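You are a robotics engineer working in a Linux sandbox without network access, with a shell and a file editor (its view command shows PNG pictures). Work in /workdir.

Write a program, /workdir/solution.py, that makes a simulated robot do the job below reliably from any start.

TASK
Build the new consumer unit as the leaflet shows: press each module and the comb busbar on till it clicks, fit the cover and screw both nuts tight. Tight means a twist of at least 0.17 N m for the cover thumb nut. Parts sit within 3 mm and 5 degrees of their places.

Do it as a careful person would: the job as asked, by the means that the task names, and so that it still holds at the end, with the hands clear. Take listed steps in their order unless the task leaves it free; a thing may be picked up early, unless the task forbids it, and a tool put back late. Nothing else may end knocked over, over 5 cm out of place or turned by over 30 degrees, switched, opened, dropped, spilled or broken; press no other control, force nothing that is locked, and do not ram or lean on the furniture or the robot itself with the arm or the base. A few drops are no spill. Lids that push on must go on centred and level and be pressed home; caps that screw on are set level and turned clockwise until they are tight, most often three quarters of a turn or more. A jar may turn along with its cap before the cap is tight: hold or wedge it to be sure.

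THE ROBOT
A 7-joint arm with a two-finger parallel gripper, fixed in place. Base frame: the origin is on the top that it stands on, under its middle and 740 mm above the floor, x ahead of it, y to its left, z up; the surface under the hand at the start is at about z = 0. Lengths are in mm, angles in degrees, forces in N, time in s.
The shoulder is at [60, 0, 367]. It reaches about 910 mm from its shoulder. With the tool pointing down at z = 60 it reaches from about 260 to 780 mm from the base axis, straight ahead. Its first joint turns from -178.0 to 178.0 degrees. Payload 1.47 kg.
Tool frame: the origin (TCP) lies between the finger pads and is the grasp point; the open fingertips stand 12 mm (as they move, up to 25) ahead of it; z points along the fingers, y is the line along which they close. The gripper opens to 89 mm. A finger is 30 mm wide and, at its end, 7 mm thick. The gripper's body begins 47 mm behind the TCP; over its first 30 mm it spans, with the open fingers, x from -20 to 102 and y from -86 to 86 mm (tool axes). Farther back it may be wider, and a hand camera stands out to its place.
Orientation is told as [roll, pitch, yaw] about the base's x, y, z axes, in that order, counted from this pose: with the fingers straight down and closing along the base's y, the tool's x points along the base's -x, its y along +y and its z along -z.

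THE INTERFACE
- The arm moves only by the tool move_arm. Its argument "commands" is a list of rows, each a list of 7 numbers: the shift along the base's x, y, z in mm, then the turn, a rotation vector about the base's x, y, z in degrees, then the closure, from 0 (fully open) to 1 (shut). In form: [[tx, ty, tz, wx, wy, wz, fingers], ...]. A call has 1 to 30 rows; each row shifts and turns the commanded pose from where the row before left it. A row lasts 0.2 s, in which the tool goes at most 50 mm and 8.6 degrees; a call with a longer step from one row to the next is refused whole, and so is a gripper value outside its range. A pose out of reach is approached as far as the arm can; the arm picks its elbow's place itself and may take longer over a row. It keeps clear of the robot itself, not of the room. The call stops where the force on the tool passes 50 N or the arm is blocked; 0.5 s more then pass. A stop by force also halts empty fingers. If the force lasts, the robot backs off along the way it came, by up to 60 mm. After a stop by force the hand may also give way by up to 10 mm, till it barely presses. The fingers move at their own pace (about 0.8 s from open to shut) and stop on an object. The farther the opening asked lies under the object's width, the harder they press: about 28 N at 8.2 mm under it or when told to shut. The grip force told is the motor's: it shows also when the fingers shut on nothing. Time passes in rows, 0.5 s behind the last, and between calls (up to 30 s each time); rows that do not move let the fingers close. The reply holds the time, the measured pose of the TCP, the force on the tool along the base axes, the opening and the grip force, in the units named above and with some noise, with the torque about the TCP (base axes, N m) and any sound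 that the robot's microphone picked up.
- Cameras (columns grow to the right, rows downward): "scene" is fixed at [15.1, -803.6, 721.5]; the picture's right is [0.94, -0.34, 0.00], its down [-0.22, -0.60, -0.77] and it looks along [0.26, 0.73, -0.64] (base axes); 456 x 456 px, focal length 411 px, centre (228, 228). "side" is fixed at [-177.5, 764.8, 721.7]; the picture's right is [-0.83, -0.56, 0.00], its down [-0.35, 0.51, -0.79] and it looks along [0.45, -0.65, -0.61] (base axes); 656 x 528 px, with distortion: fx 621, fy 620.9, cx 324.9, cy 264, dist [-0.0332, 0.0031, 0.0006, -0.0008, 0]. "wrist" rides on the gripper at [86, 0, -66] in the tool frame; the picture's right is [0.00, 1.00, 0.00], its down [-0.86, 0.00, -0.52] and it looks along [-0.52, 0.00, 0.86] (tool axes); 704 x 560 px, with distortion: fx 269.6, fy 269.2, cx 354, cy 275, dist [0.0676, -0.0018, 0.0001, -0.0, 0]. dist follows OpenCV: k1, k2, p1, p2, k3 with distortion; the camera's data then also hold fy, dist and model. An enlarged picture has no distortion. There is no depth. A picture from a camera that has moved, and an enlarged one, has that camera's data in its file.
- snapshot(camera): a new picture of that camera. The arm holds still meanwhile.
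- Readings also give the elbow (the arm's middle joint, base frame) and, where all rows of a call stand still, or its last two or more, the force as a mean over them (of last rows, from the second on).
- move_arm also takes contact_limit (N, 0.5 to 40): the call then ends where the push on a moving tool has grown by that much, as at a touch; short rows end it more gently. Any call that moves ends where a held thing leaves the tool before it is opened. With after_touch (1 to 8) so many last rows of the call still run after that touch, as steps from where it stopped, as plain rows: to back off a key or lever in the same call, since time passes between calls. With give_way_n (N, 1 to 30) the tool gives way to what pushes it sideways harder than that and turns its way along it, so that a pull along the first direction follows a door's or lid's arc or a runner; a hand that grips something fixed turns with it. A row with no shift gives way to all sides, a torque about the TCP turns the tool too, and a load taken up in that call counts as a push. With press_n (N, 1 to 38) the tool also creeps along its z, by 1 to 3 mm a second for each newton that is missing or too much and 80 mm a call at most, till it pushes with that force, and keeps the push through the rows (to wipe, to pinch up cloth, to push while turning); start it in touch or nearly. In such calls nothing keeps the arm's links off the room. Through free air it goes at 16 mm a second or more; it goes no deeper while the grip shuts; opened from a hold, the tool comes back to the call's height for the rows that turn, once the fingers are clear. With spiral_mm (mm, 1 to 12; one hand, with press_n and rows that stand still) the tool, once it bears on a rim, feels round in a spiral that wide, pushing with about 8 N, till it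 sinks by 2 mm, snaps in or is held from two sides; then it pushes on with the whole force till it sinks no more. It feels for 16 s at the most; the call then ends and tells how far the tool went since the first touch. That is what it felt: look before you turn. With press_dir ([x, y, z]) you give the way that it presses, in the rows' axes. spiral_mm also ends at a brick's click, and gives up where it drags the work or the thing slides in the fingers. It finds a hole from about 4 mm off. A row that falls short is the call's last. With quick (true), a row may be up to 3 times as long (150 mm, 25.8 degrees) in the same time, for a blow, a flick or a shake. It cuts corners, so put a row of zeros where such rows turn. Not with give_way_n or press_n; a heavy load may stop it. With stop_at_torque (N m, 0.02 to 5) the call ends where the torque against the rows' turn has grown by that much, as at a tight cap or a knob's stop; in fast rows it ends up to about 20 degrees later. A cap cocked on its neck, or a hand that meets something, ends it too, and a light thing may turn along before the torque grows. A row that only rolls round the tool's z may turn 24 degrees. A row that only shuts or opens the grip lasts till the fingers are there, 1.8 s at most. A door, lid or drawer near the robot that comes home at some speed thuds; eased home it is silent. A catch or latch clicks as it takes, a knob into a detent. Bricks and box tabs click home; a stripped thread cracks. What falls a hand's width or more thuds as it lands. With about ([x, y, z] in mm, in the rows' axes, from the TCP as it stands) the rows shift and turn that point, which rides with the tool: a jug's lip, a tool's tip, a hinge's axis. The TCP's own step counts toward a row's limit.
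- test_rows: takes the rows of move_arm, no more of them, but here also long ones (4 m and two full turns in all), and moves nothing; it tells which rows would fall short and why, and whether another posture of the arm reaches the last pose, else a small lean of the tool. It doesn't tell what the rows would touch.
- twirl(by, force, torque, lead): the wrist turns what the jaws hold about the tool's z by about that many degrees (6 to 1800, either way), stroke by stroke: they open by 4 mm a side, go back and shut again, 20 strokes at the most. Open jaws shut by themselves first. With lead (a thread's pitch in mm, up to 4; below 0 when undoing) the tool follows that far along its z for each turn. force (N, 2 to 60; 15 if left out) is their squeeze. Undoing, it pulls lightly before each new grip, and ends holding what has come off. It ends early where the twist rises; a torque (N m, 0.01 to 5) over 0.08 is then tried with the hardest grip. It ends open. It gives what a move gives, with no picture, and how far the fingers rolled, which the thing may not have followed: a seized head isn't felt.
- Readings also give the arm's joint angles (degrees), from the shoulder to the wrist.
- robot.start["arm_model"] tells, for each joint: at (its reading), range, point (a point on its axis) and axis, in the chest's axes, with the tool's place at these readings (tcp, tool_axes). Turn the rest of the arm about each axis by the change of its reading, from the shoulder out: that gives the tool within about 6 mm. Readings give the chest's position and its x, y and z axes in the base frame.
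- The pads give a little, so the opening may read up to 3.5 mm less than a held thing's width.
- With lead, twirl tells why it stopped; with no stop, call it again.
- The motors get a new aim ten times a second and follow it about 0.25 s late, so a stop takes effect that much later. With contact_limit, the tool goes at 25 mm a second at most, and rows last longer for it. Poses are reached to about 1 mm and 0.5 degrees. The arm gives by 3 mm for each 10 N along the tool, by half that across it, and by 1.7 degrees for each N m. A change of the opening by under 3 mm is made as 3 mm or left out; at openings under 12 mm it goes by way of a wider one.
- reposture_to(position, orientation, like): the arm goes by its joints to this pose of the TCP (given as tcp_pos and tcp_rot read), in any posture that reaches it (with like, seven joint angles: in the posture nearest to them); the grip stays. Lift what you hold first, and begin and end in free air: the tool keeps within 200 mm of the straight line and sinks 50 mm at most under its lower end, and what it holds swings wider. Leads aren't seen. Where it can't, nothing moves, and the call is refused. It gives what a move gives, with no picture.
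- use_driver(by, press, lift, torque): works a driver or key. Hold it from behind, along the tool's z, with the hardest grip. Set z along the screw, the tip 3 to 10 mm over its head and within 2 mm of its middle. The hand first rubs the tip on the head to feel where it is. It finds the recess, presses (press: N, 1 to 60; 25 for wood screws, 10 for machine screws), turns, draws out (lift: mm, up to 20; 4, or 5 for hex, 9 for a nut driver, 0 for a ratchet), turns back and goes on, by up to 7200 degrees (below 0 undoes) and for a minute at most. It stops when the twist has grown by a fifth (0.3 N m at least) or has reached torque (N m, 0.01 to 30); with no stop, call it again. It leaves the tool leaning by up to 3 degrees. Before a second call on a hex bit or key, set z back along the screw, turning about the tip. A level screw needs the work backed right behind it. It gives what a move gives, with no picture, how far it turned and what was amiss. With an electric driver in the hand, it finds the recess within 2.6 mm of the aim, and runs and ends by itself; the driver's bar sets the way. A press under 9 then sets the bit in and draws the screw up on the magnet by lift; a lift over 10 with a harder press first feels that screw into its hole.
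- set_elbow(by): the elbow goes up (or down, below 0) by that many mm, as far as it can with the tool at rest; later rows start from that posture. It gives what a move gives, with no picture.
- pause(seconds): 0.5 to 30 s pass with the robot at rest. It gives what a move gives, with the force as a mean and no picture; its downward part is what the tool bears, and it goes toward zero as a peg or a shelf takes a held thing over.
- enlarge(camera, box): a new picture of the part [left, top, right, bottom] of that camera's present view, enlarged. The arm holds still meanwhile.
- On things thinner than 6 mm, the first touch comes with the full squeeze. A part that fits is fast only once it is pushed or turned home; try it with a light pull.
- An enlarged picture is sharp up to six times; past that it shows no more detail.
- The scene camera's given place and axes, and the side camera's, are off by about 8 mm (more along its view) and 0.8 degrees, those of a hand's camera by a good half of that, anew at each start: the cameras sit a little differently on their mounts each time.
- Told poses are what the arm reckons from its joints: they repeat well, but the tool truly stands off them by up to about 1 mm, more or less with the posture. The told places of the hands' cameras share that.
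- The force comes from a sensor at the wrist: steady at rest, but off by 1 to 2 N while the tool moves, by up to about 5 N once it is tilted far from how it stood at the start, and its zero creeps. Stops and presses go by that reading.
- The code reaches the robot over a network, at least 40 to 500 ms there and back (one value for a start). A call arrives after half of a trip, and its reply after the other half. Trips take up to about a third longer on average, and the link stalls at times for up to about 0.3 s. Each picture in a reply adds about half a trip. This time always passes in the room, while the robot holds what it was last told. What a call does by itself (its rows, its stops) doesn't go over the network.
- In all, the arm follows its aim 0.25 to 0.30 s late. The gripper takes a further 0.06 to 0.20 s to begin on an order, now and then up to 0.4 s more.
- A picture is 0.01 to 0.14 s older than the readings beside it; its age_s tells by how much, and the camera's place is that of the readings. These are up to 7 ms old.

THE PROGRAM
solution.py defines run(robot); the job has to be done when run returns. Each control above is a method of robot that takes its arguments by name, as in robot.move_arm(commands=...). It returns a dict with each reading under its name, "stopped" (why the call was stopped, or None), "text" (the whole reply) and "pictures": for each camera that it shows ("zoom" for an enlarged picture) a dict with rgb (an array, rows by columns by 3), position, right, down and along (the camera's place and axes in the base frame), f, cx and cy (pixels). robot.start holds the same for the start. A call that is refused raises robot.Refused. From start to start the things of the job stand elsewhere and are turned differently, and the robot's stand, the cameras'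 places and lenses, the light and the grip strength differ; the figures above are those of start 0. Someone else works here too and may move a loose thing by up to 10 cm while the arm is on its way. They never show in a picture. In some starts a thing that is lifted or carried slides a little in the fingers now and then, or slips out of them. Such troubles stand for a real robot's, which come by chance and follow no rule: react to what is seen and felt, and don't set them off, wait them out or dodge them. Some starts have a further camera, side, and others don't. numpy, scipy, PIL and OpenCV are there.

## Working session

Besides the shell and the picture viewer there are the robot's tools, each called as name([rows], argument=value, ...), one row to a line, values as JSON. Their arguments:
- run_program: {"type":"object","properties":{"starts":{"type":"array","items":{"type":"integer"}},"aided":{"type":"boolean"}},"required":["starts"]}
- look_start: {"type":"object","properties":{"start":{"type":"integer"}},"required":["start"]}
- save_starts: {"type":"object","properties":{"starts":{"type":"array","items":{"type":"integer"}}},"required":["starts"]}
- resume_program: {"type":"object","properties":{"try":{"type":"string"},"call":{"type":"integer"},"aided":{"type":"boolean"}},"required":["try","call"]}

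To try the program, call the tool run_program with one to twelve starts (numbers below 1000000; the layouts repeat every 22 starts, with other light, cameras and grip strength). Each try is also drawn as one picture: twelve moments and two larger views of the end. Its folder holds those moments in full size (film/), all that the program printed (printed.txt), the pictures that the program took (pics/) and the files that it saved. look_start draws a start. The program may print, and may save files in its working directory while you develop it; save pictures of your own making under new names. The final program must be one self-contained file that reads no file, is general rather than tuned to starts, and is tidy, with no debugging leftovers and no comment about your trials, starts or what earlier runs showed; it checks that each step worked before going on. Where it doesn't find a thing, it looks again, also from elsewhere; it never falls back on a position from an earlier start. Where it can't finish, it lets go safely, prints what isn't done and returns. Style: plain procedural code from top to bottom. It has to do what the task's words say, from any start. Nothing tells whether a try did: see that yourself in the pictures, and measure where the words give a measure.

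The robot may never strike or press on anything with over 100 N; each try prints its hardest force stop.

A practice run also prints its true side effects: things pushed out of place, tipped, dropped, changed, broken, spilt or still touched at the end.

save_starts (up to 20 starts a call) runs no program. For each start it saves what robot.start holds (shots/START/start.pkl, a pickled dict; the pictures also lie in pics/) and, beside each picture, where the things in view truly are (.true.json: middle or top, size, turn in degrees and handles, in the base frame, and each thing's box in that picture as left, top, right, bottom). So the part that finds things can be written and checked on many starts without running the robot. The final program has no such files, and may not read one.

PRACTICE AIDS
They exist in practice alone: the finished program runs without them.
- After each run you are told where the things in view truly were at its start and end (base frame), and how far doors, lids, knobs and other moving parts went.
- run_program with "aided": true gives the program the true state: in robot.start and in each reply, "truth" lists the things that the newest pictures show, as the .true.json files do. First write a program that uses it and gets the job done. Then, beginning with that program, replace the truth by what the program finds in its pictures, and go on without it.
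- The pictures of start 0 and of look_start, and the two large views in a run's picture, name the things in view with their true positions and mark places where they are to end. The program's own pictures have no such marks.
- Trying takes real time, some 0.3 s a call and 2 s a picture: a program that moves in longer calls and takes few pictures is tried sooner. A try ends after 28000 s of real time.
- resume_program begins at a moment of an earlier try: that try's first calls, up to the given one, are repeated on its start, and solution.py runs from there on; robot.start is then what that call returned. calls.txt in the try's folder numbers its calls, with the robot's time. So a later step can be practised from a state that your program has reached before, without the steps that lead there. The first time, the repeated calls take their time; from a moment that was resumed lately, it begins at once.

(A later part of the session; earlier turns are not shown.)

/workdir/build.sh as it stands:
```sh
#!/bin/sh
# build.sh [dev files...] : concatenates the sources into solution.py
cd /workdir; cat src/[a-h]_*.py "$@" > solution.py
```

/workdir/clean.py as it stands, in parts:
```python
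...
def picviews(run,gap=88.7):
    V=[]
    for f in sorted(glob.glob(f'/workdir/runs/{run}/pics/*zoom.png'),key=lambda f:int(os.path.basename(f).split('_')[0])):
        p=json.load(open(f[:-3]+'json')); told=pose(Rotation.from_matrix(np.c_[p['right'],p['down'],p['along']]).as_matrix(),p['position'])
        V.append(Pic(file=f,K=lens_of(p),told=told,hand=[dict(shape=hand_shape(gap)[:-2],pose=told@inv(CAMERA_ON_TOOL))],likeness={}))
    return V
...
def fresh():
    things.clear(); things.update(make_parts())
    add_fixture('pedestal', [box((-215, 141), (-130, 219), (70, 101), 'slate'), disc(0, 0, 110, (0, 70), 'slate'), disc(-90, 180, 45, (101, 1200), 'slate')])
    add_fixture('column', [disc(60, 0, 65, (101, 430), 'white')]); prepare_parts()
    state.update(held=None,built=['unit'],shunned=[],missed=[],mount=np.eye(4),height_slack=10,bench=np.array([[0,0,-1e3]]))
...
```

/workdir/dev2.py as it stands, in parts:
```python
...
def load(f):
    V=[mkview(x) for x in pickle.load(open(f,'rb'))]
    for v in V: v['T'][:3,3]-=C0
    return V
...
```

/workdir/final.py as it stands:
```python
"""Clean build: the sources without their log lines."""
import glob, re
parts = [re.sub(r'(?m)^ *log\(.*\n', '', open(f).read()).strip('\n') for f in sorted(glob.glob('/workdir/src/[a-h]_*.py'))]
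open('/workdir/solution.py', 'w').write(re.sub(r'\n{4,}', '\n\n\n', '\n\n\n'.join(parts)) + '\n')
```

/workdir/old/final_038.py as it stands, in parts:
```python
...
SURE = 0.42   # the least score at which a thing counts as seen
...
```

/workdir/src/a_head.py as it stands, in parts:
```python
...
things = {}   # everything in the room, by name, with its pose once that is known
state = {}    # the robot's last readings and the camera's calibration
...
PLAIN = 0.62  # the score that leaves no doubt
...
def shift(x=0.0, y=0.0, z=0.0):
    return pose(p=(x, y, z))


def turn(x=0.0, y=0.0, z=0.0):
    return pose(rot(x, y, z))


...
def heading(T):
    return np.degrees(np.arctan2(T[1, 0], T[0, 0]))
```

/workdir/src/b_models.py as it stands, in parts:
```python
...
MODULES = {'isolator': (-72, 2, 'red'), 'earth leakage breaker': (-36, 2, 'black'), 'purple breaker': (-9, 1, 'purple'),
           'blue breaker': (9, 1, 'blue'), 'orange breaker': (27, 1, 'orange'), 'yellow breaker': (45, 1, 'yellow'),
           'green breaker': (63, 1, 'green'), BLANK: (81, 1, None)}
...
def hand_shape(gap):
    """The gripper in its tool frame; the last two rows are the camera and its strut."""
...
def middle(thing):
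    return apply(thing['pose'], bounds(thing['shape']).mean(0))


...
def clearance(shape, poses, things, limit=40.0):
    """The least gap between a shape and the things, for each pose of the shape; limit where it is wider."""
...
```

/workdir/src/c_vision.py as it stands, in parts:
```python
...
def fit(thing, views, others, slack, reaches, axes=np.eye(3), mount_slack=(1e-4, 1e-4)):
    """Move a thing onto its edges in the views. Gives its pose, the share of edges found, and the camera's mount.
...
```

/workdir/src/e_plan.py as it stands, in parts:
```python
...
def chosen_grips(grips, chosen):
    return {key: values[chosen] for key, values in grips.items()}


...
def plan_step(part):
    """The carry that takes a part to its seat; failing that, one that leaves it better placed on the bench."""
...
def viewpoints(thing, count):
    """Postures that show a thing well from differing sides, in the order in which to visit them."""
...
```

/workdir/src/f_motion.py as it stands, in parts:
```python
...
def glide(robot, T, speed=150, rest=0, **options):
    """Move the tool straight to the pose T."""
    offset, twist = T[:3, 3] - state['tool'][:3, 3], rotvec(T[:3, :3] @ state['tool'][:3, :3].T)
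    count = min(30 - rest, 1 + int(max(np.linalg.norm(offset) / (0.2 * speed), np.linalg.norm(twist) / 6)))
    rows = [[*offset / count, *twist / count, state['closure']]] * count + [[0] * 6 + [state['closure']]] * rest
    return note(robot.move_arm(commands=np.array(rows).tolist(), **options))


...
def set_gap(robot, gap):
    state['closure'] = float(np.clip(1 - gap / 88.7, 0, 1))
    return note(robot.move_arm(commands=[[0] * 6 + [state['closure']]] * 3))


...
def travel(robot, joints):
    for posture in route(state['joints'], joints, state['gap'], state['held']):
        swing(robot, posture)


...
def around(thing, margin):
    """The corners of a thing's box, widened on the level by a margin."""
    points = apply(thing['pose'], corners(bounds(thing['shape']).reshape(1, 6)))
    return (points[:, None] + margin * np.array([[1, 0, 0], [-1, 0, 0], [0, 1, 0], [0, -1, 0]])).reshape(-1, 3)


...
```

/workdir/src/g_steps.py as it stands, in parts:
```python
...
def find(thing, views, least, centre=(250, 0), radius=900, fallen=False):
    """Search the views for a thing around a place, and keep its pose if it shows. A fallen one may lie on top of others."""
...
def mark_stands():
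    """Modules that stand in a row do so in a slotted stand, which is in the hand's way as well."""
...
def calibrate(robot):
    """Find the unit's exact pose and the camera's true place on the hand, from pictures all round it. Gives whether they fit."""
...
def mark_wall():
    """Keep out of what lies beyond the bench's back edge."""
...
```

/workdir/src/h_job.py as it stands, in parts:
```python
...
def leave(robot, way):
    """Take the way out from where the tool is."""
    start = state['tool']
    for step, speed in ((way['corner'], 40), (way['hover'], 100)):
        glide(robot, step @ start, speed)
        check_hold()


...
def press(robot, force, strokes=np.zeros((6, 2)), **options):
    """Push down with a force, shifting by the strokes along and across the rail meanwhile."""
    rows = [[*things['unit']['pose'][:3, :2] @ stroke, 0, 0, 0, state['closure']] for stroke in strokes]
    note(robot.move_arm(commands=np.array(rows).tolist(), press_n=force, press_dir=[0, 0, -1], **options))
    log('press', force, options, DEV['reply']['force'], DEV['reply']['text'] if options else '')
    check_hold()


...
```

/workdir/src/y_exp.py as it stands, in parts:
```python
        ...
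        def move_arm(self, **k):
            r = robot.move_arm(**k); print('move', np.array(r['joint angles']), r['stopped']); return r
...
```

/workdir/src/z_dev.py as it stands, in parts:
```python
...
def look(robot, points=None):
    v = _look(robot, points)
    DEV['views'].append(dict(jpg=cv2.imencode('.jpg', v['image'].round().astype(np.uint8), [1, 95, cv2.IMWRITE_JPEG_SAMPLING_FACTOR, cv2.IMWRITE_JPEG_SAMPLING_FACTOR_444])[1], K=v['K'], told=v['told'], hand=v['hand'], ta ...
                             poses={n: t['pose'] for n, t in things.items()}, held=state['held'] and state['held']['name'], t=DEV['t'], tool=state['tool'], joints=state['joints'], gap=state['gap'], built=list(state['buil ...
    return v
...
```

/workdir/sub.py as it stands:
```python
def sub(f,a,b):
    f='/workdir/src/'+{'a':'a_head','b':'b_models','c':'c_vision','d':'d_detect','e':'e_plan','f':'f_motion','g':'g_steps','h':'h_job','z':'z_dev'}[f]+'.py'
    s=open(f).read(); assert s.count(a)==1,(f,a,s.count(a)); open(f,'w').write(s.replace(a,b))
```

```bash
cd /workdir && cat > ed11.py <<'EOF'
from sub import sub
# 1. picks that were blocked twice are ruled out
sub('e', '''def grip_costs(tools, widths, others):
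    """What the tool poses cost for their lean, their tightness and being like earlier tries; inf where the hand doesn't fit."""
    costs = np.where(tools[:, 2, 2] < -0.2, (np.degrees(np.arccos(np.clip(-tools[:, 2, 2], -1, 1))) / 50) ** 2, np.inf)
    for T in (tried['tool'] for tried in state['shunned']):
        turned = 2 - tools[:, :3, 2] @ T[:3, 2] - np.abs(tools[:, :3, 1] @ T[:3, 1])
        costs += 0.8 * np.exp(-(np.linalg.norm(tools[:, :3, 3] - T[:3, 3], axis=1) / 40) ** 2 - turned / 0.1)
''', '''def repeats(tools, tries):
    """For each tool pose, about how many of the earlier tries were like it."""
    count = np.zeros(len(tools))
    for T in (tried['tool'] for tried in tries):
        turned = 2 - tools[:, :3, 2] @ T[:3, 2] - np.abs(tools[:, :3, 1] @ T[:3, 1])
        count += np.exp(-(np.linalg.norm(tools[:, :3, 3] - T[:3, 3], axis=1) / 40) ** 2 - turned / 0.1)
    return count


def grip_costs(tools, widths, others):
    """What the tool poses cost for their lean, their tightness and being like earlier tries; inf where the hand doesn't fit."""
    costs = np.where(tools[:, 2, 2] < -0.2, (np.degrees(np.arccos(np.clip(-tools[:, 2, 2], -1, 1))) / 50) ** 2, np.inf)
    costs += 0.8 * repeats(tools, state['shunned'])
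''')
sub('e', '''        grips = dict(grips, cost=grips['cost'] + grip_costs(part['pose'] @ grips['tool'], grips['width'], others))
        grips = chosen_grips(grips, np.isfinite(grips['cost']))
''', '''        tools = part['pose'] @ grips['tool']
        grips = dict(grips, cost=grips['cost'] + grip_costs(tools, grips['width'], others))
        grips = chosen_grips(grips, np.isfinite(grips['cost']) & (repeats(tools, state['blocked']) < 1.4))
''')
sub('h', '''        glide(robot, start, 60)
        raise RuntimeError("the fingers didn't get down to it")
''', '''        state['blocked'].append(ways)
        glide(robot, start, 60)
        raise RuntimeError("the fingers didn't get down to it")
''')
sub('h', "state.update(held=part, missed=[])", "state.update(held=part, missed=[], blocked=[])")
sub('h', "state.update(shunned=[], tried=[], missed=[])", "state.update(shunned=[], tried=[], missed=[], blocked=[])")
sub('h', '''        part['pose'] = plan['target']
    leave(''', '''        part['pose'], state['blocked'] = plan['target'], []
    leave(''')
# 2. a close look at the empty block
sub('g', '''def calibrate(robot):
    """Find the unit's exact pose and the camera's true place on the hand, from pictures all round it. Gives whether they fit."""
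    base, views = things['unit'], []
    for joints in viewpoints(base, 6):
        travel(robot, joints)
        views.append(look(robot, around(base, 15)))
    from_afar = base['pose']
''', '''def calibrate(robot):
    """Find the unit's exact pose and the camera's true place on the hand, from pictures all round it. Gives whether they fit."""
    base = things['unit']
    from_afar, views = base['pose'], look_round(robot, base, 6, 15)
''')
sub('g', '''    if things['block']['pose'] is None:
        find(things['block'], views, 0.5)
''', '''    block = things['block']
    if block['pose'] is None and find(block, views, 0.5):
        find(block, views + look_round(robot, block, 3, 60), 0.5, middle(block), 200)
''')
sub('f', '''def survey(robot, radius):''', '''def look_round(robot, thing, count, margin):
    """Close pictures of a thing, with a margin around it, from differing sides."""
    views = []
    for joints in viewpoints(thing, count):
        travel(robot, joints)
        views.append(look(robot, around(thing, margin)))
    return views


def survey(robot, radius):''')
# 3. fingertips on the shoulders before a hard push
sub('h', '''def press_home(robot, part, seat):''', '''def bear_on_shoulders(robot, part):
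    """Grip a module on the rail anew with the fingertips down on its shoulders, lest a hard push makes them skid onto these."""
    press(robot, 3)
    set_gap(robot, part['width'] + 4)
    press(robot, 8)
    set_gap(robot, part['width'] - 10)


def press_home(robot, part, seat):''')
sub('h', '''        if 'snap' not in state['heard']:
            press(robot, force)
''', '''        if force == 30 and part['name'] in MODULES and 'snap' not in state['heard']:
            bear_on_shoulders(robot, part)
        if 'snap' not in state['heard']:
            press(robot, force)
''')
EOF
python ed11.py && python final.py && python lint.py; cat > t332c.py <<'EOF'
from clean import *
V=picviews('039_start332'); fresh()
P,S=pickle.load(open('st/332.pkl','rb')); state.update(S); state['blocked']=[]
for n,T in P.items():
    if n in things: things[n]['pose']=T
mark_stands(); mark_wall()
bl=things['block']; print('true-ish',middle(bl))
for off in ((22,0),(0,22),(-22,0),(0,-22)):
  for yaw in (0,180):
    bl['pose']=shift(*off)@P['block']@shift(y=-5.2)@turn(z=yaw)@shift(y=5.2); t=time.time()
    print(off,yaw,find(bl,V[:8]+[V[90],V[91],V[94]],0.5,middle(bl),200),middle(bl),round(heading(bl['pose'])),round(time.time()-t,1))
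for n in MODULES:
    things[n]['seat']=things[n]['seats'][0]; things[n]['pose']=things['unit']['pose']@things[n]['seat']; state['built'].append(n)
b=things['busbar']; print(find(b,V[90:92],PLAIN,middle(b),200))
state.update(joints=np.zeros(7),gap=60,tool=np.eye(4))
good=bl['pose']
for pose_ in (good,None):
  bl['pose']=pose_; state.update(shunned=[],blocked=[])
  for k in range(1 if pose_ is good else 7):
    p=plan_step(b); T=b['pose']@p['grip']; w=p['pick']
    print(p['kind'],p['width'],'gap',w['gap'],'tcp',T[:3,3],'z',T[:3,2],'y',T[:3,1],'block gap',clearance(hand_shape(w['gap']),T,[dict(bl,pose=good)]))
    state['shunned'].append(w); state['blocked'].append(w)
EOF
python t332c.py
```

```text
130 1638
wall 440
true-ish [ 370.09 -298.59    8.09]
find block [ 368.6 -299.8    7.9] yaw -90 up [-0.  0.  1.] 0.79
(22, 0) 0 True [ 368.64 -299.83    7.93] -90 2.0
find block [ 368.6 -299.8    7.9] yaw -90 up [-0.  0.  1.] 0.79
(22, 0) 180 True [ 368.64 -299.83    7.93] -90 1.6
find block [ 368.6 -299.8    7.9] yaw -90 up [-0.  0.  1.] 0.79
(0, 22) 0 True [ 368.64 -299.82    7.92] -90 1.6
find block [ 368.6 -299.8    7.9] yaw -90 up [-0.  0.  1.] 0.79
(0, 22) 180 True [ 368.64 -299.82    7.92] -90 1.7
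find block [ 368.6 -299.8    7.9] yaw -90 up [-0.  0.  1.] 0.79
(-22, 0) 0 True [ 368.64 -299.83    7.93] -90 1.7
find block [ 368.6 -299.8    7.9] yaw -90 up [-0.  0.  1.] 0.79
(-22, 0) 180 True [ 368.64 -299.83    7.93] -90 1.6
find block [ 368.6 -299.8    7.9] yaw -90 up [-0.  0.  1.] 0.79
(0, -22) 0 True [ 368.64 -299.82    7.92] -90 1.6
find block [ 368.6 -299.8    7.9] yaw -90 up [-0.  0.  1.] 0.79
(0, -22) 180 True [ 368.64 -299.82    7.92] -90 1.7
find busbar [ 413.7 -333.7    7.8] yaw -115 up [-0.   0.5  0.9] 0.84
True
aside 15.6 gap 28.6 tcp [ 411.48 -332.89   39.03] z [ 0.44 -0.2  -0.88] y [-0.42 -0.91 -0.  ] block gap [4.12]
seat 15.6 gap 35.6 tcp [ 395.94 -325.76   33.89] z [ 0.22 -0.1  -0.97] y [-0.42 -0.91 -0.  ] block gap [-9.35]
seat 15.6 gap 35.6 tcp [ 400.34 -327.77   32.26] z [ 0.44 -0.2  -0.88] y [-0.42 -0.91 -0.  ] block gap [-10.17]
aside 25.5 gap 45.5 tcp [ 411.74 -332.97   31.21] z [ 0.01  0.   -1.  ] y [-0.91  0.42 -0.  ] block gap [-8.24]
aside 15.6 gap 35.6 tcp [ 402.18 -328.62   33.69] z [-0.25  0.12 -0.96] y [-0.42 -0.91 -0.  ] block gap [-8.04]
aside 25.5 gap 45.5 tcp [ 411.74 -332.97   31.21] z [ 0.01  0.   -1.  ] y [ 0.91 -0.42  0.  ] block gap [-8.24]
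aside 15.6 gap 35.6 tcp [ 407.32 -330.97   35.22] z [-0.47  0.22 -0.86] y [-0.42 -0.91 -0.  ] block gap [-6.07]
aside 15.6 gap 35.6 tcp [ 399.42 -327.35   32.32] z [ 0.63 -0.29 -0.72] y [-0.42 -0.91 -0.  ] block gap [-7.24]
```

```bash
cd /workdir && grep -o " blo[0-9:!A-Z(.)-]*" reg2.txt | sort | uniq -c | sort -k2 | tr '\n' ';'; echo; grep -n "'block'" src/[a-h]*.py | cut -c1-170; sed -n 1,40p src/a_head.py
```

```text
     13  blo0;      1  blo52;      1  blo52!21;      1  blo54;      1  blo59;      5  blo67;      6  blo68;      6  blo69;      7  blo70;      6  blo71;      8  blo72;     13  blo73;      5  blo74;      2  blo75;      4  blo76;      1  blo77;
src/b_models.py:153:    parts.append(dict(make_thing('block', block, 'pine', [shift(y=5.2)]), opaque=False))
src/d_detect.py:205:        trial['shape'] = np.vstack([thing['shape'], shifted(things['block']['shape'], (0, 0, -8))])
src/g_steps.py:27:    known = obstacles(thing) if thing['name'] == 'block' else scenery(thing)
src/g_steps.py:39:            things['block']['pose'] = T @ shift(z=-8)
src/g_steps.py:73:    sought = [thing for thing in things.values() if 'rests' in thing and thing['name'] not in state['built'] + ['block']]
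src/g_steps.py:117:    block = things['block']
"""Build the consumer unit: eight modules, the comb busbar, the cover and two thumb nuts.

Every part is modelled by coloured boxes and cylinders. The models are found in the hand
camera's pictures, fitted to their edges, and used to plan grasps and clear paths.
Lengths are in mm and angles in degrees; poses are 4 x 4 matrices in the base frame.
"""
import itertools

import cv2
import numpy as np
from scipy.spatial import ConvexHull
from scipy.spatial.transform import Rotation

things = {}   # everything in the room, by name, with its pose once that is known
state = {}    # the robot's last readings and the camera's calibration
SURE = 0.42   # the least score at which a thing counts as seen
PLAIN = 0.62  # the score that leaves no doubt


# ---------------------------------------------------------------- poses

def rot(x=0.0, y=0.0, z=0.0):
    return Rotation.from_rotvec([x, y, z], degrees=True).as_matrix()


def pose(R=np.eye(3), p=(0, 0, 0)):
    T = np.eye(4)
    T[:3, :3], T[:3, 3] = R, p
    return T


def shift(x=0.0, y=0.0, z=0.0):
    return pose(p=(x, y, z))


def turn(x=0.0, y=0.0, z=0.0):
    return pose(rot(x, y, z))


def inv(T):
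```

```bash
cd /workdir && python - <<'EOF'
from sub import sub
sub('g', '''    if block['pose'] is None and find(block, views, 0.5):
        find(block, views + look_round(robot, block, 3, 60), 0.5, middle(block), 200)
''', '''    if block['pose'] is None and find(block, views, 0.7 * SURE):
        find(block, views + look_round(robot, block, 3, 60), SURE, middle(block), 200)
''')
EOF
python final.py && python lint.py; ./build.sh src/z_dev.py
```

```text
130 1638
```

run_program(starts=[332,333,215,238])

```text
start 332: the program ran to its end; ended at 1334 s after 646 calls; force stops 0; side effects: none; picture: runs/044_start332/film.png
truly, at the start (base frame, mm): consumer unit cover middle [498.0, 343.0, 41.0], turned 69.0 degrees; red isolator switch middle [229.0, 291.0, 46.0], turned -101.0 degrees; earth leakage breaker middle [131.0, -510.0, 18.0], turned 55.0 degrees; purple toggle breaker middle [262.0, -261.0, 46.0], turned -87.0 degrees; blue toggle breaker middle [210.0, 194.0, 46.0], turned -101.0 degrees; orange toggle breaker middle [270.0, -413.0, 46.0], turned -87.0 degrees; yellow toggle breaker middle [240.0, 344.0, 46.0], turned -101.0 degrees; green toggle breaker middle [264.0, -305.0, 46.0], turned -87.0 degrees; grey blanking module middle [335.0, 374.0, 9.0], turned 2.0 degrees; comb busbar middle [415.0, -334.0, 8.0], turned -115.0 degrees; cover thumb nut middle [397.0, -437.0, 11.0], turned -170.0 degrees; cover thumb nut middle [150.0, -267.0, 11.0], turned -14.0 degrees; consumer unit leaflet middle [580.0, -86.0, 133.0], turned -90.0 degrees; grooved block middle [370.0, -300.0, 8.0], turned -90.0 degrees; slotted stand middle [266.0, -337.0, 11.0], turned -87.0 degrees
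truly, at the end (base frame, mm): consumer unit cover middle [310.0, -50.0, 67.0], turned -90.0 degrees; red isolator switch middle [310.0, 22.0, 67.0], turned -90.0 degrees; earth leakage breaker middle [310.0, -14.0, 67.0], turned -90.0 degrees; purple toggle breaker middle [310.0, -41.0, 67.0], turned -90.0 degrees; blue toggle breaker middle [310.0, -59.0, 67.0], turned -90.0 degrees; orange toggle breaker middle [310.0, -77.0, 67.0], turned -90.0 degrees; yellow toggle breaker middle [310.0, -95.0, 67.0], turned -90.0 degrees; green toggle breaker middle [310.0, -113.0, 67.0], turned -90.0 degrees; grey blanking module middle [310.0, -131.0, 62.0], turned -90.0 degrees; comb busbar middle [270.0, -68.0, 79.0], turned -90.0 degrees; cover thumb nut middle [310.0, -163.0, 104.0], turned 85.0 degrees; cover thumb nut middle [310.0, 63.0, 104.0], turned 16.0 degrees; grooved block middle [370.0, -300.0, 8.0], turned -90.0 degrees; slotted stand middle [266.0, -337.0, 11.0], turned -87.0 degrees; consumer unit leaflet middle [580.0, -86.0, 133.0], turned -90.0 degrees
right nut: the fingers didn't close on it as they should
The consumer unit is built.
[646 v133 1334s] cpu 269.13 built 12

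start 333: the program ran to its end; ended at 1290 s after 598 calls; force stops 0; side effects: none; picture: runs/044_start333/film.png
truly, at the start (base frame, mm): consumer unit cover middle [517.0, 390.0, 41.0], turned 16.0 degrees; red isolator switch middle [233.0, 584.0, 18.0], turned -84.0 degrees; earth leakage breaker middle [269.0, -208.0, 46.0], turned -88.0 degrees; purple toggle breaker middle [266.0, -109.0, 46.0], turned -88.0 degrees; blue toggle breaker middle [220.0, 299.0, 46.0], turned -85.0 degrees; orange toggle breaker middle [271.0, -262.0, 46.0], turned -88.0 degrees; yellow toggle breaker middle [207.0, 451.0, 46.0], turned -85.0 degrees; green toggle breaker middle [267.0, -154.0, 46.0], turned -88.0 degrees; grey blanking module middle [217.0, 344.0, 41.0], turned -85.0 degrees; comb busbar middle [409.0, -110.0, 8.0], turned -91.0 degrees; cover thumb nut middle [441.0, -263.0, 11.0], turned 7.0 degrees; cover thumb nut middle [423.0, -320.0, 11.0], turned 42.0 degrees; slotted stand middle [214.0, 375.0, 11.0], turned -85.0 degrees; consumer unit leaflet middle [547.0, -12.0, 133.0], turned -88.0 degrees
truly, at the end (base frame, mm): consumer unit cover middle [310.0, 100.0, 67.0], turned -90.0 degrees; red isolator switch middle [310.0, 172.0, 67.0], turned -90.0 degrees; earth leakage breaker middle [310.0, 136.0, 67.0], turned -90.0 degrees; purple toggle breaker middle [310.0, 109.0, 67.0], turned -90.0 degrees; blue toggle breaker middle [310.0, 91.0, 67.0], turned -90.0 degrees; orange toggle breaker middle [310.0, 73.0, 67.0], turned -89.0 degrees; yellow toggle breaker middle [310.0, 55.0, 67.0], turned -90.0 degrees; green toggle breaker middle [310.0, 37.0, 67.0], turned -90.0 degrees; grey blanking module middle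 [310.0, 19.0, 62.0], turned -90.0 degrees; comb busbar middle [270.0, 82.0, 79.0], turned -90.0 degrees; cover thumb nut middle [310.0, -13.0, 104.0], turned 30.0 degrees; cover thumb nut middle [310.0, 213.0, 104.0], turned 76.0 degrees; grooved block middle [369.0, -150.0, 8.0], turned -89.0 degrees; consumer unit leaflet middle [547.0, -12.0, 133.0], turned -88.0 degrees; slotted stand middle [269.0, -186.0, 11.0], turned -88.0 degrees
isolator: the fingers didn't close on it as they should
The consumer unit is built.
[597 v125 1290s] cpu 258.78 built 12

start 215: the program ran to its end; ended at 1596 s after 716 calls; force stops 0; side effects: none; picture: runs/044_start215/film.png
truly, at the start (base frame, mm): consumer unit cover middle [490.0, 248.0, 41.0], turned -33.0 degrees; red isolator switch middle [44.0, 338.0, 18.0], turned 177.0 degrees; earth leakage breaker middle [450.0, -555.0, 18.0], turned 156.0 degrees; purple toggle breaker middle [103.0, -319.0, 46.0], turned -75.0 degrees; blue toggle breaker middle [232.0, 102.0, 46.0], turned -85.0 degrees; orange toggle breaker middle [142.0, -467.0, 46.0], turned -75.0 degrees; yellow toggle breaker middle [218.0, 254.0, 46.0], turned -85.0 degrees; green toggle breaker middle [114.0, -363.0, 46.0], turned -75.0 degrees; grey blanking module middle [228.0, 147.0, 41.0], turned -85.0 degrees; comb busbar middle [389.0, -341.0, 8.0], turned -103.0 degrees; cover thumb nut middle [249.0, -516.0, 11.0], turned -150.0 degrees; cover thumb nut middle [315.0, -633.0, 11.0], turned 63.0 degrees; slotted stand middle [225.0, 178.0, 11.0], turned -85.0 degrees
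truly, at the end (base frame, mm): consumer unit cover middle [260.0, -99.0, 67.0], turned -90.0 degrees; red isolator switch middle [260.0, -28.0, 67.0], turned -90.0 degrees; earth leakage breaker middle [260.0, -64.0, 67.0], turned -90.0 degrees; purple toggle breaker middle [260.0, -91.0, 67.0], turned -90.0 degrees; blue toggle breaker middle [260.0, -109.0, 67.0], turned -90.0 degrees; orange toggle breaker middle [260.0, -127.0, 67.0], turned -90.0 degrees; yellow toggle breaker middle [260.0, -145.0, 67.0], turned -90.0 degrees; green toggle breaker middle [260.0, -163.0, 67.0], turned -90.0 degrees; grey blanking module middle [260.0, -181.0, 62.0], turned -90.0 degrees; comb busbar middle [220.0, -118.0, 79.0], turned -90.0 degrees; cover thumb nut middle [260.0, -213.0, 104.0], turned -165.0 degrees; cover thumb nut middle [260.0, 13.0, 104.0], turned -158.0 degrees; grooved block middle [320.0, -350.0, 8.0], turned -90.0 degrees; consumer unit leaflet middle [565.0, -190.0, 133.0], turned -91.0 degrees; slotted stand middle [122.0, -393.0, 11.0], turned -75.0 degrees
isolator: it slipped out of the fingers
blue breaker: it has moved in the fingers
orange breaker: it has moved in the fingers
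yellow breaker: it has moved in the fingers
The consumer unit is built.
[716 v139 1596s] cpu 279.05 built 12

start 238: the program ran to its end; ended at 1467 s after 668 calls; force stops 1, the hardest at 72 N; side effects: none; picture: runs/044_start238/film.png
truly, at the start (base frame, mm): consumer unit cover middle [806.0, 121.0, 41.0], turned -33.0 degrees; red isolator switch middle [558.0, 325.0, 46.0], turned -157.0 degrees; earth leakage breaker middle [192.0, -281.0, 18.0], turned 33.0 degrees; purple toggle breaker middle [312.0, -41.0, 46.0], turned -135.0 degrees; blue toggle breaker middle [467.0, 286.0, 46.0], turned -157.0 degrees; orange toggle breaker middle [204.0, -150.0, 46.0], turned -135.0 degrees; yellow toggle breaker middle [608.0, 346.0, 46.0], turned -157.0 degrees; green toggle breaker middle [280.0, -73.0, 46.0], turned -135.0 degrees; grey blanking module middle [703.0, 439.0, 9.0], turned -136.0 degrees; comb busbar middle [324.0, -373.0, 8.0], turned -22.0 degrees; cover thumb nut middle [455.0, -153.0, 11.0], turned -51.0 degrees; cover thumb nut middle [181.0, -26.0, 11.0], turned -29.0 degrees; consumer unit leaflet middle [636.0, -199.0, 133.0], turned -132.0 degrees; grooved block middle [368.0, -156.0, 8.0], turned -135.0 degrees; slotted stand middle [258.0, -96.0, 11.0], turned -135.0 degrees
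truly, at the end (base frame, mm): consumer unit cover middle [502.0, 63.0, 67.0], turned -135.0 degrees; red isolator switch middle [553.0, 114.0, 67.0], turned -135.0 degrees; earth leakage breaker middle [528.0, 89.0, 67.0], turned -135.0 degrees; purple toggle breaker middle [508.0, 70.0, 67.0], turned -135.0 degrees; blue toggle breaker middle [496.0, 57.0, 67.0], turned -135.0 degrees; orange toggle breaker middle [483.0, 44.0, 67.0], turned -135.0 degrees; yellow toggle breaker middle [470.0, 32.0, 67.0], turned -135.0 degrees; green toggle breaker middle [458.0, 19.0, 67.0], turned -135.0 degrees; grey blanking module middle [445.0, 6.0, 62.0], turned -135.0 degrees; comb busbar middle [461.0, 79.0, 79.0], turned -135.0 degrees; cover thumb nut middle [582.0, 143.0, 104.0], turned -74.0 degrees; cover thumb nut middle [128.0, -37.0, 11.0], turned -30.0 degrees; slotted stand middle [258.0, -96.0, 11.0], turned -135.0 degrees; grooved block middle [368.0, -156.0, 8.0], turned -135.0 degrees
blanking module: it didn't click
right nut: the fingers didn't close on it as they should
right nut: there is no way to move it
right nut: there is no way to move it
right nut: there is no way to move it
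Stopped, since the right nut can't be fitted. Not fitted: right nut.
[668 v131 1467s] cpu 274.75 built 11
```

```bash
cd /workdir; grep -n -B12 -A8 "STOP move_arm" runs/044_start238/log.txt | cut -c1-230 | head -60; echo ......; awk '/===== right nut/{p=1} p' runs/044_start238/log.txt | cut -c1-200 | head -40
```

```text
243-[435 v86 875s] sight [0.1 0.7 0.3] off [-0.6 -1.2  8.7] [-0.7 -0.2 -0.1]
244-[438 v86 881s] lowered [-0.   0.4  0.7]
245-[439 v86 882s] reach TOUCH 5.65
246-[439 v86 882s] lowered [-0.3 -0.1  3.6]
247-[440 v86 888s] press 9 {} [-4.4, 1.8, 10.2] 
248-[440 v86 888s] at [-0.5  0.   1.4]
249-[441 v86 890s] press 14 {} [-5.6, 1.8, 12.8] 
250-[441 v86 890s] at [-0.6 -0.   1.3]
251-[442 v86 892s] press 22 {} [-8.8, 1.6, 20.7] 
252-[442 v86 892s] at [-0.6  0.2  1.1]
253-[443 v86 894s] press 3 {} [-1.2, 2.3, 2.4] 
254-[445 v86 898s] press 8 {} [-2.0, -0.2, 8.0] 
255:[447 v86 901s] STOP move_arm stopped in row 3: the force on the tool passed its limit at 72 N (the readings are from after the stop); the commanded pose is now the measured one [439.4, 0.2, 98.9] 45.10 [  8.  13.  -7. 147.   6
256-[447 v86 901s] press 30 {} [-0.5, -0.5, 1.4] 
257-[447 v86 901s] at [ 0.4 -0.7 -2.3]
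258-[448 v86 904s] press 37 {} [-16.1, -0.3, 38.0] 
259-[448 v86 904s] at [-0.8 -0.2 -2.3]
260-[449 v86 906s] press 38 {} [-15.2, -0.3, 36.3] 
261-[449 v86 906s] at [-0.8 -0.2 -2.3]
262-[450 v86 908s] press 3 {} [-1.3, -0.3, 3.1] 
263-[450 v86 908s] TROUBLE blanking module it didn't click
......
[624 v120 1374s] ===== right nut
[628 v122 1382s] find right nu [181.9 -26.4  10.1] yaw -7 up [ 0. -0.  1.] 0.71
[628 v122 1382s] plan aside 25.00 45.00 [ 3.9  0.  34.6] [-0.5 -0.  -0.9] [ 330. -340.    0.]
[631 v123 1387s] hover right nu [181.8 -26.8  10.1] yaw -7 up [ 0. -0.  1.] 0.81 [0.4 0. ]
[642 v123 1407s] grip 15.10 0.20 [0.7, -0.9, -1.1]
[645 v123 1412s] TROUBLE right nut the fingers didn't close on it as they should
[650 v125 1420s] find right nu [128.7 -37.2  10.1] yaw -113 up [-0.  0.  1.] 0.57
[654 v127 1432s] find right nu [128.8 -37.3  10. ] yaw -143 up [-0.  0.  1.] 0.54
[654 v127 1432s] fallen right nu [128.2 -37.1   9. ] yaw -61 up [-0.  0.  1.] 0.55
[654 v127 1432s] TROUBLE right nut there is no way to move it
[657 v127 1449s] drift [  92.   16. -111.  153. -162.  -43.  145.] [  87.   21. -109.  154. -156.  -45.  136.]
[661 v129 1453s] find right nu [129.5 -37.2  10.1] yaw 135 up [-0. -0.  1.] 0.63
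[661 v129 1453s] TROUBLE right nut there is no way to move it
[666 v131 1461s] find right nu [129.3 -37.2  10.1] yaw 135 up [-0. -0.  1.] 0.62
[666 v131 1461s] TROUBLE right nut there is no way to move it
[668 v131 1467s] cpu 274.75 built 11
```

```bash
cd /workdir && for s in 332 333 215 238; do echo "== $s"; grep -E "find block|=====|press|SOUND| at " runs/044_start$s/log.txt | grep -v "press 3 " | awk '{ $1="";$2="";$3=""; print }' | sed -e 's/ {} / /' -e "s/SOUND \['heard: //" | tr -s ' ' | tr '\n' ';' | sed 's/ =====/\n/g' | grep -E "press 8|block" | cut -c1-520; done
```

```text
== 332
 find block [ 371.2 -298.2 8.1] yaw -91 up [-0. 0. 1.] 0.63; find block [ 369.6 -299. 7.8] yaw -90 up [0. 0. 1.] 0.79;
 earth leakage breaker; press 14 [-4.4, -0.1, 12.8]; at [0. 0.1 0.8]; press 22 [-6.8, -1.1, 22.4]; at [-0.2 0.2 0.7]; press 8 [-0.4, -1.0, 4.4]; snap'];
 yellow breaker; press 14 [-4.4, 0.9, 15.0]; at [0.3 0.4 1. ]; press 22 [-5.4, 1.0, 20.7]; at [0.3 0.5 0.9]; press 8 [-1.7, -0.2, 7.0]; snap'];
== 333
 find block [ 370.7 -148.2 8. ] yaw -89 up [0. 0. 1.] 0.68; find block [ 369.6 -149.2 7.8] yaw -89 up [-0. 0. 1.] 0.79;
 left nut; press 8 {'spiral_mm': 3} [0.5, 0.2, 0.3] time_s: 889.4 | tcp_pos: [309.4, 214.5, 134.5] | tcp_rot: [-0.4, 0.0, 88.9] | force: [0.5, 0.2, 0.3] | mean force: [-1.04, 0.31, 7.5] | torque: [-0.11, -0.06, -0.04] | finger_gap: 24.7 | grip_force: 25.3 | joint angles: [39.8, -2.3, 1.0, 158.1, -0.7, 23.8, 132.5] | elbow: [91.0, 27.1, 662.2] | joints allow a turn about the tool's z of: [40.0, -310.0] | the tool went since the first touch: [-0.8, 0.4, 0.0] | chest position: [0.1, -0.0, 366.9] | chest axes: [[1.0, 0
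 right nut; press 8 {'spiral_mm': 3} [0.1, 0.8, 1.2] time_s: 1116.5 | tcp_pos: [310.3, -12.7, 135.1] | tcp_rot: [-0.3, -0.6, 89.4] | force: [0.1, 0.8, 1.2] | mean force: [-1.43, -0.4, 7.84] | torque: [0.01, -0.02, -0.04] | finger_gap: 24.0 | grip_force: 25.3 | joint angles: [-2.4, -17.4, -0.9, 173.2, 0.8, 24.0, 86.7] | elbow: [22.1, 1.2, 662.0] | joints allow a turn about the tool's z of: [110.0, -310.0] | the tool went since the first touch: [-1.0, 0.3, -3.2] | chest position: [0.1, -0.0, 366.9] | chest axes: [[1.
== 215
 find block [ 320.6 -349.5 7.8] yaw -90 up [ 0. -0. 1.] 0.66; find block [ 320.4 -349.8 7.5] yaw -90 up [0. 0. 1.] 0.76;
 isolator; press 14 [-1.6, 0.0, 11.0]; at [-0.4 0.2 0.9]; press 22 [-3.5, 0.7, 20.5]; at [-0.3 0.2 0.8]; press 8 [0.3, 0.2, 1.4]; snap']; press 30 [0.3, -0.2, 10.8]; at [-0.6 -0. -2.2];
 earth leakage breaker; press 14 [-2.2, 0.3, 12.8]; at [-0.4 0.2 0.8]; press 22 [-1.9, 0.2, 17.7]; at [-0.4 0.3 0.7]; press 8 [-0.6, 0.2, 6.5]; snap']; press 30 [-4.4, 4.0, 37.8]; at [-0.8 -0.2 -2.7];
 left nut; press 8 {'spiral_mm': 3} [7.9, -8.0, 10.4] time_s: 1193.5 | tcp_pos: [259.6, 14.4, 134.5] | tcp_rot: [1.0, -0.3, -119.5] | force: [7.9, -8.0, 10.4] | mean force: [0.44, 0.47, 7.5] | torque: [-0.23, -0.08, 0.03] | finger_gap: 24.0 | grip_force: 25.5 | joint angles: [88.8, 15.8, -95.8, 156.8, -146.7, -28.1, 82.5] | elbow: [114.0, 73.0, 650.0] | joints allow a turn about the tool's z of: [140.0, -290.0] | the tool went since the first touch: [-0.8, 0.1, -0.2] | chest position: [-0.0, 0.2, 367.0] | chest axe
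== 238
 find block [ 370. -154.7 8. ] yaw -135 up [ 0. -0. 1.] 0.71; find block [ 368. -155.4 7.7] yaw -135 up [-0. 0. 1.] 0.76;
 isolator; press 14 [-3.5, -0.3, 11.8]; at [-0.3 0.3 1.4]; press 22 [-6.0, -1.4, 19.5]; at [-0.9 0.3 1.2]; press 8 [-0.6, -0.3, 6.2]; press 30 [-10.4, -2.8, 28.0]; at [-1.9 0.4 -1.3]; snap']; press 37 [-18.0, -3.6, 37.2]; at [-1. -0. -2.];
 earth leakage breaker; press 14 [-3.3, -0.7, 12.3]; at [-0.5 -0.2 1.1]; press 22 [-6.3, -1.1, 19.1]; at [-0.6 -0.2 1. ]; press 8 [-0.3, -0.2, 6.0]; snap']; press 30 [-12.3, -2.1, 30.5]; at [-0.3 -0.5 -2.7];
 orange breaker; press 14 [-2.7, 0.3, 11.2]; at [-0.5 0.4 1.1]; press 22 [-7.0, -0.4, 21.0]; at [-0.5 0.3 0.9]; press 8 [-0.2, 0.3, 6.6]; snap']; press 30 [-11.8, -1.1, 31.5]; at [-0.7 -0.4 -2.9];
 green breaker; press 14 [-5.5, -0.7, 13.1]; at [-0.2 0.2 1.1]; press 22 [-8.5, -1.1, 20.6]; at [-0.4 0.2 0.9]; press 8 [-0.8, -0.3, 4.9]; snap']; press 30 [-12.0, -0.4, 29.0]; at [-0.4 -0.1 -2.8];
 blanking module; press 9 [-4.4, 1.8, 10.2]; at [-0.5 0. 1.4]; press 14 [-5.6, 1.8, 12.8]; at [-0.6 -0. 1.3]; press 22 [-8.8, 1.6, 20.7]; at [-0.6 0.2 1.1]; press 8 [-2.0, -0.2, 8.0]; STOP move_arm stopped in row 3: the force on the tool passed its limit at 72 N (the readings are from after the stop); the commanded pose is now the measured one [439.4, 0.2, 98.9] 45.10 [ 8. 13. -7. 147. 6. 21. -50.]; press 30 [-0.5, -0.5, 1.4]; at [ 0.4 -0.7 -2.3]; press 37 [-16.1, -0.3, 38.0]; at [-0.8 -0.2 -2.3]; press 38 [-15.2, 
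```

```bash
cd /workdir; sed -n 436,452p runs/044_start238/calls.txt | tr '\n' ';'; cat > src/x_press.py <<'EOF'
import numpy as np
def run(robot):
    shut, ajar = 1 - 35 / 88.7, 1 - 49 / 88.7
    S = dict(r=robot.start, stops=[], line='')
    def do(tag, **k):
        r = S['r'] = robot.move_arm(**k)
        S['line'] += ' %s:%.0f/%.1f' % (tag, r['force'][2], r['tcp_pos'][2])
        if r['stopped'] and 'passed its limit' in r['stopped']:
            S['stops'].append((tag, int(r['stopped'].split(' at ')[1].split()[0]))); S['line'] += '!'
        if 'snap' in r['text']: S['line'] += ' SNAP'
    def press(g, f, n=6): do(f, commands=[[0] * 6 + [g]] * n, press_n=f, press_dir=[0, 0, -1])
    def gap(g): do('g', commands=[[0] * 6 + [g]] * 3)
    press(shut, 3); home = np.array(S['r']['tcp_pos']); out = open('log.txt', 'w')
    def reset():
        press(shut, 3); gap(ajar)
        for _ in range(2): do('up', commands=[[*map(float, (home + (0, 0, 0.6) - S['r']['tcp_pos']) / 2), 0, 0, 0, ajar]] * 2)
        gap(shut); print(S['line'], file=out); S['line'] = ''
    def A():
        for f in (14, 22, 30, 37, 38): press(shut, f)
    def B():
        gap(ajar); press(ajar, 8); gap(shut)
        for f in (30, 37): press(shut, f)
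    def C():
        gap(ajar); press(ajar, 8); gap(shut)
        for f in (14, 22, 30, 37): press(shut, f)
    for name, f in (('A', A), ('B', B), ('C', C)):
        S['stops'] = []
        for k in range(14):
            S['line'] = name; f(); reset()
        print(name, S['stops'], S['r']['tcp_pos'], S['r']['finger_gap'])
    out.close()
EOF
cp src/x_press.py solution.py
```

```text
436 878.4 s move_arm;437 879.7 s move_arm;438 881.0 s move_arm;439 882.4 s move_arm;440 887.8 s move_arm;441 889.9 s move_arm;442 892.0 s move_arm;443 894.1 s move_arm;444 895.8 s move_arm;445 897.9 s move_arm;446 900.0 s move_arm;447 901.4 s move_arm;448 903.5 s move_arm;449 905.7 s move_arm;450 907.8 s move_arm;451 910.5 s move_arm;452 910.9 s enlarge;
```

resume_program(try="044_start238", call=442)

```text
start 238: the program ran to its end; ended at 1760 s after 449 calls; force stops 4, the hardest at 58 N; side effects: cu grey is still touched; picture: runs/045_start238/film.png
truly, at the start (base frame, mm): consumer unit cover middle [806.0, 121.0, 41.0], turned -33.0 degrees; red isolator switch middle [558.0, 325.0, 46.0], turned -157.0 degrees; earth leakage breaker middle [192.0, -281.0, 18.0], turned 33.0 degrees; purple toggle breaker middle [312.0, -41.0, 46.0], turned -135.0 degrees; blue toggle breaker middle [467.0, 286.0, 46.0], turned -157.0 degrees; orange toggle breaker middle [204.0, -150.0, 46.0], turned -135.0 degrees; yellow toggle breaker middle [608.0, 346.0, 46.0], turned -157.0 degrees; green toggle breaker middle [280.0, -73.0, 46.0], turned -135.0 degrees; grey blanking module middle [703.0, 439.0, 9.0], turned -136.0 degrees; comb busbar middle [324.0, -373.0, 8.0], turned -22.0 degrees; cover thumb nut middle [455.0, -153.0, 11.0], turned -51.0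 degrees; cover thumb nut middle [181.0, -26.0, 11.0], turned -29.0 degrees; consumer unit leaflet middle [636.0, -199.0, 133.0], turned -132.0 degrees; grooved block middle [368.0, -156.0, 8.0], turned -135.0 degrees; slotted stand middle [258.0, -96.0, 11.0], turned -135.0 degrees
truly, at the end (base frame, mm): consumer unit cover middle [806.0, 121.0, 41.0], turned -33.0 degrees; red isolator switch middle [553.0, 114.0, 67.0], turned -135.0 degrees; earth leakage breaker middle [528.0, 89.0, 67.0], turned -135.0 degrees; purple toggle breaker middle [508.0, 70.0, 67.0], turned -135.0 degrees; blue toggle breaker middle [496.0, 57.0, 67.0], turned -135.0 degrees; orange toggle breaker middle [483.0, 44.0, 67.0], turned -135.0 degrees; yellow toggle breaker middle [470.0, 32.0, 67.0], turned -135.0 degrees; green toggle breaker middle [458.0, 19.0, 67.0], turned -135.0 degrees; grey blanking module middle [445.0, 6.0, 62.0], turned 45.0 degrees; comb busbar middle [324.0, -373.0, 8.0], turned -22.0 degrees; cover thumb nut middle [455.0, -153.0, 11.0], turned -51.0 degrees; cover thumb nut middle [181.0, -26.0, 11.0], turned -29.0 degrees; grooved block middle [368.0, -156.0, 8.0], turned -135.0 degrees; slotted stand middle [258.0, -96.0, 11.0], turned -135.0 degrees; consumer unit leaflet middle [636.0, -199.0, 133.0], turned -132.0 degrees; slotted stand middle [538.0, 316.0, 11.0], turned -157.0 degrees
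A [(37, 58), (37, 50)] [439.8, 0.8, 102.9] 44.9
B [(30, 50), (30, 50)] [439.8, 0.9, 103.4] 45.1
C [] [439.9, 0.4, 103.1] 44.9
```

```bash
cd /workdir; cut -c1-135 runs/045_start238/log.txt
```

```text
A 14:13/102.3 22:21/102.2 30:29/99.8 37:37/98.7 38:37/98.7 3:4/98.4 g:-0/98.4 up:-0/101.1 up:-0/103.3 g:0/103.2
A 14:13/103.1 22:24/103.1 30:30/102.0 37:1/98.9! 38:37/98.8 3:3/100.1 g:1/99.4 up:-0/102.7 up:-0/102.8 g:0/104.1
A 14:14/103.8 22:22/103.6 30:29/101.3 37:36/99.0 38:39/98.9 3:5/99.1 g:-0/99.0 up:-0/101.0 up:-0/102.8 g:-0/102.9
A 14:13/102.9 22:23/102.9 30:29/101.1 37:36/98.8 38:38/98.7 3:5/99.0 g:-0/99.0 up:-0/100.8 up:-0/102.8 g:-0/102.8
A 14:13/102.8 22:23/102.7 30:30/102.5 37:36/98.7 38:39/98.6 3:5/98.8 g:-0/98.8 up:-0/100.9 up:-0/103.1 g:0/103.0
A 14:13/103.0 22:23/102.9 30:30/102.5 37:39/98.7 38:36/98.7 3:4/98.8 g:-0/98.7 up:-0/101.0 up:-0/102.8 g:0/102.8
A 14:13/102.8 22:24/102.7 30:29/102.3 37:36/98.8 38:40/98.8 3:3/100.1 g:2/99.3 up:-0/102.2 up:-0/103.5 g:0/103.6
A 14:15/103.0 22:22/102.7 30:29/100.6 37:2/98.8! 38:39/98.7 3:2/100.1 g:1/99.6 up:-0/102.9 up:-0/103.6 g:0/103.7
A 14:14/103.5 22:22/102.9 30:29/100.4 37:36/98.7 38:38/98.7 3:3/98.8 g:1/98.3 up:-0/102.5 up:0/103.4 g:0/103.4
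A 14:13/103.4 22:21/103.3 30:30/102.7 37:36/99.0 38:39/98.9 3:4/99.1 g:0/99.0 up:-0/100.2 up:0/103.7 g:0/103.6
A 14:13/103.6 22:21/103.6 30:29/102.6 37:36/98.5 38:39/98.5 3:4/98.5 g:0/98.5 up:-0/101.2 up:-0/102.8 g:0/102.8
A 14:13/102.7 22:24/102.7 30:29/101.4 37:36/98.6 38:39/98.6 3:2/100.3 g:1/99.6 up:0/102.7 up:0/103.4 g:0/103.5
A 14:14/103.1 22:22/102.7 30:29/100.6 37:36/98.7 38:39/98.7 3:3/98.9 g:1/98.1 up:0/102.8 up:-0/102.4 g:0/102.6
A 14:15/102.9 22:22/102.8 30:30/102.7 37:36/101.5 38:37/100.6 3:5/100.7 g:-0/100.7 up:0/101.8 up:-0/102.9 g:0/102.9
B g:-0/102.8 8:9/97.8 g:10/98.8 30:29/98.8 37:37/98.7 3:3/98.9 g:2/98.2 up:-0/102.9 up:-0/102.8 g:0/102.9
B g:-0/102.9 8:8/97.8 g:11/98.8 30:30/98.7 37:38/98.7 3:5/98.7 g:-0/98.7 up:-0/101.2 up:-0/103.5 g:0/103.5
B g:-0/103.5 8:6/98.0 g:13/98.9 30:30/98.8 37:35/98.8 3:6/98.8 g:-0/98.8 up:-0/101.4 up:-0/103.2 g:0/103.2
B g:-0/103.2 8:8/97.9 g:11/98.8 30:30/98.7 37:34/98.7 3:3/100.1 g:1/99.4 up:-0/102.8 up:-0/102.7 g:0/102.7
B g:-0/102.7 8:8/99.3 g:10/99.9 30:8/99.0! 37:37/99.0 3:3/100.1 g:1/99.4 up:-0/102.7 up:0/103.9 g:0/103.9
B g:0/103.9 8:9/99.1 g:8/100.2 30:2/99.2! 37:37/99.1 3:3/100.2 g:2/99.7 up:0/102.4 up:-0/103.1 g:0/103.1
B g:-0/103.0 8:6/99.1 g:10/100.1 30:32/98.9 37:37/98.9 3:3/98.7 g:2/98.2 up:-0/102.5 up:0/103.2 g:0/103.5
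B g:-0/103.4 8:7/97.3 g:13/99.0 30:29/99.0 37:38/98.9 3:3/99.0 g:2/98.6 up:-0/102.5 up:-0/103.3 g:0/103.3
B g:-0/103.3 8:6/98.8 g:10/99.1 30:31/99.0 37:36/99.0 3:6/99.0 g:-0/98.9 up:-0/101.4 up:-0/103.4 g:0/103.3
B g:-0/103.2 8:12/98.0 g:10/99.1 30:28/99.1 37:37/99.0 3:3/99.1 g:0/98.5 up:-0/102.7 up:-1/103.5 g:-0/103.5
B g:-1/103.5 8:7/97.4 g:11/99.1 30:28/99.0 37:37/99.0 3:2/99.2 g:1/98.6 up:-0/102.5 up:-0/103.6 g:-0/103.5
B g:-0/103.5 8:7/98.0 g:8/99.2 30:31/99.1 37:37/99.0 3:3/99.9 g:1/99.5 up:-1/102.8 up:-1/102.7 g:-0/103.0
B g:-0/102.9 8:6/99.8 g:9/100.3 30:30/99.1 37:35/99.0 3:5/98.8 g:-0/98.7 up:-1/102.3 up:-0/102.8 g:0/102.9
B g:-0/102.1 8:6/98.8 g:13/99.2 30:31/99.2 37:38/99.1 3:5/99.2 g:-1/99.1 up:-0/101.2 up:-0/103.5 g:-0/103.4
C g:-0/103.4 8:7/98.1 g:10/99.0 14:14/99.0 22:22/99.0 30:29/99.0 37:37/98.9 3:6/99.0 g:-0/99.0 up:-0/101.0 up:-0/103.3 g:0/103.3
C g:-0/103.2 8:7/97.7 g:12/98.8 14:15/98.9 22:23/98.9 30:31/98.8 37:37/98.8 3:5/99.1 g:-0/99.1 up:-0/101.5 up:-0/102.4 g:0/103.5
C g:-0/103.0 8:8/97.5 g:11/99.0 14:15/99.0 22:23/99.0 30:31/99.0 37:36/99.0 3:4/100.0 g:0/100.0 up:-0/102.5 up:-0/103.2 g:0/103.2
C g:-0/103.2 8:7/99.2 g:10/100.0 14:12/100.0 22:21/99.0 30:31/98.9 37:40/98.8 3:5/99.0 g:-0/99.0 up:-0/101.0 up:-0/103.1 g:0/103.0
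C g:-0/103.0 8:7/97.8 g:10/98.9 14:16/98.9 22:20/98.9 30:32/98.9 37:37/98.8 3:6/99.3 g:-0/99.2 up:-0/101.4 up:-0/102.6 g:0/102.6
C g:-0/102.5 8:5/98.0 g:8/99.1 14:15/99.0 22:23/99.0 30:32/99.0 37:35/98.9 3:4/99.0 g:-0/98.9 up:-0/100.8 up:-0/103.0 g:-0/102.9
C g:-0/102.9 8:6/97.8 g:11/99.2 14:15/99.2 22:23/99.2 30:29/99.2 37:39/99.2 3:4/99.0 g:-0/98.9 up:-0/101.4 up:-0/102.7 g:0/102.7
C g:-0/102.7 8:8/97.4 g:11/99.0 14:16/99.0 22:22/99.0 30:30/98.9 37:35/98.9 3:3/99.9 g:2/99.7 up:-0/102.9 up:-0/102.8 g:-0/102.9
C g:-0/102.9 8:8/99.3 g:10/100.0 14:12/99.9 22:22/99.4 30:28/98.9 37:36/98.9 3:4/98.9 g:-0/98.8 up:-0/102.5 up:-0/102.0 g:0/102.3
C g:-0/102.3 8:7/98.0 g:9/99.1 14:14/99.1 22:22/99.0 30:29/99.0 37:36/98.9 3:5/99.0 g:-0/98.9 up:-0/101.5 up:0/103.8 g:0/103.9
C g:-0/103.8 8:9/98.9 g:10/99.1 14:16/99.1 22:23/99.1 30:31/99.1 37:37/99.0 3:3/99.9 g:1/99.9 up:-0/103.3 up:-0/103.1 g:0/103.2
C g:0/102.6 8:7/99.3 g:9/99.9 14:14/99.8 22:23/99.0 30:31/99.0 37:36/98.9 3:5/98.8 g:-0/98.7 up:-0/101.9 up:-0/103.1 g:1/103.3
C g:-0/103.3 8:6/98.1 g:9/98.7 14:17/98.8 22:24/98.8 30:29/98.8 37:37/98.7 3:5/98.7 g:0/98.7 up:0/101.5 up:-0/103.3 g:0/103.4
C g:-0/103.4 8:7/97.9 g:9/99.0 14:16/99.0 22:21/99.0 30:32/99.0 37:37/98.9 3:5/99.1 g:0/99.1 up:0/101.2 up:-0/103.2 g:0/103.1
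```

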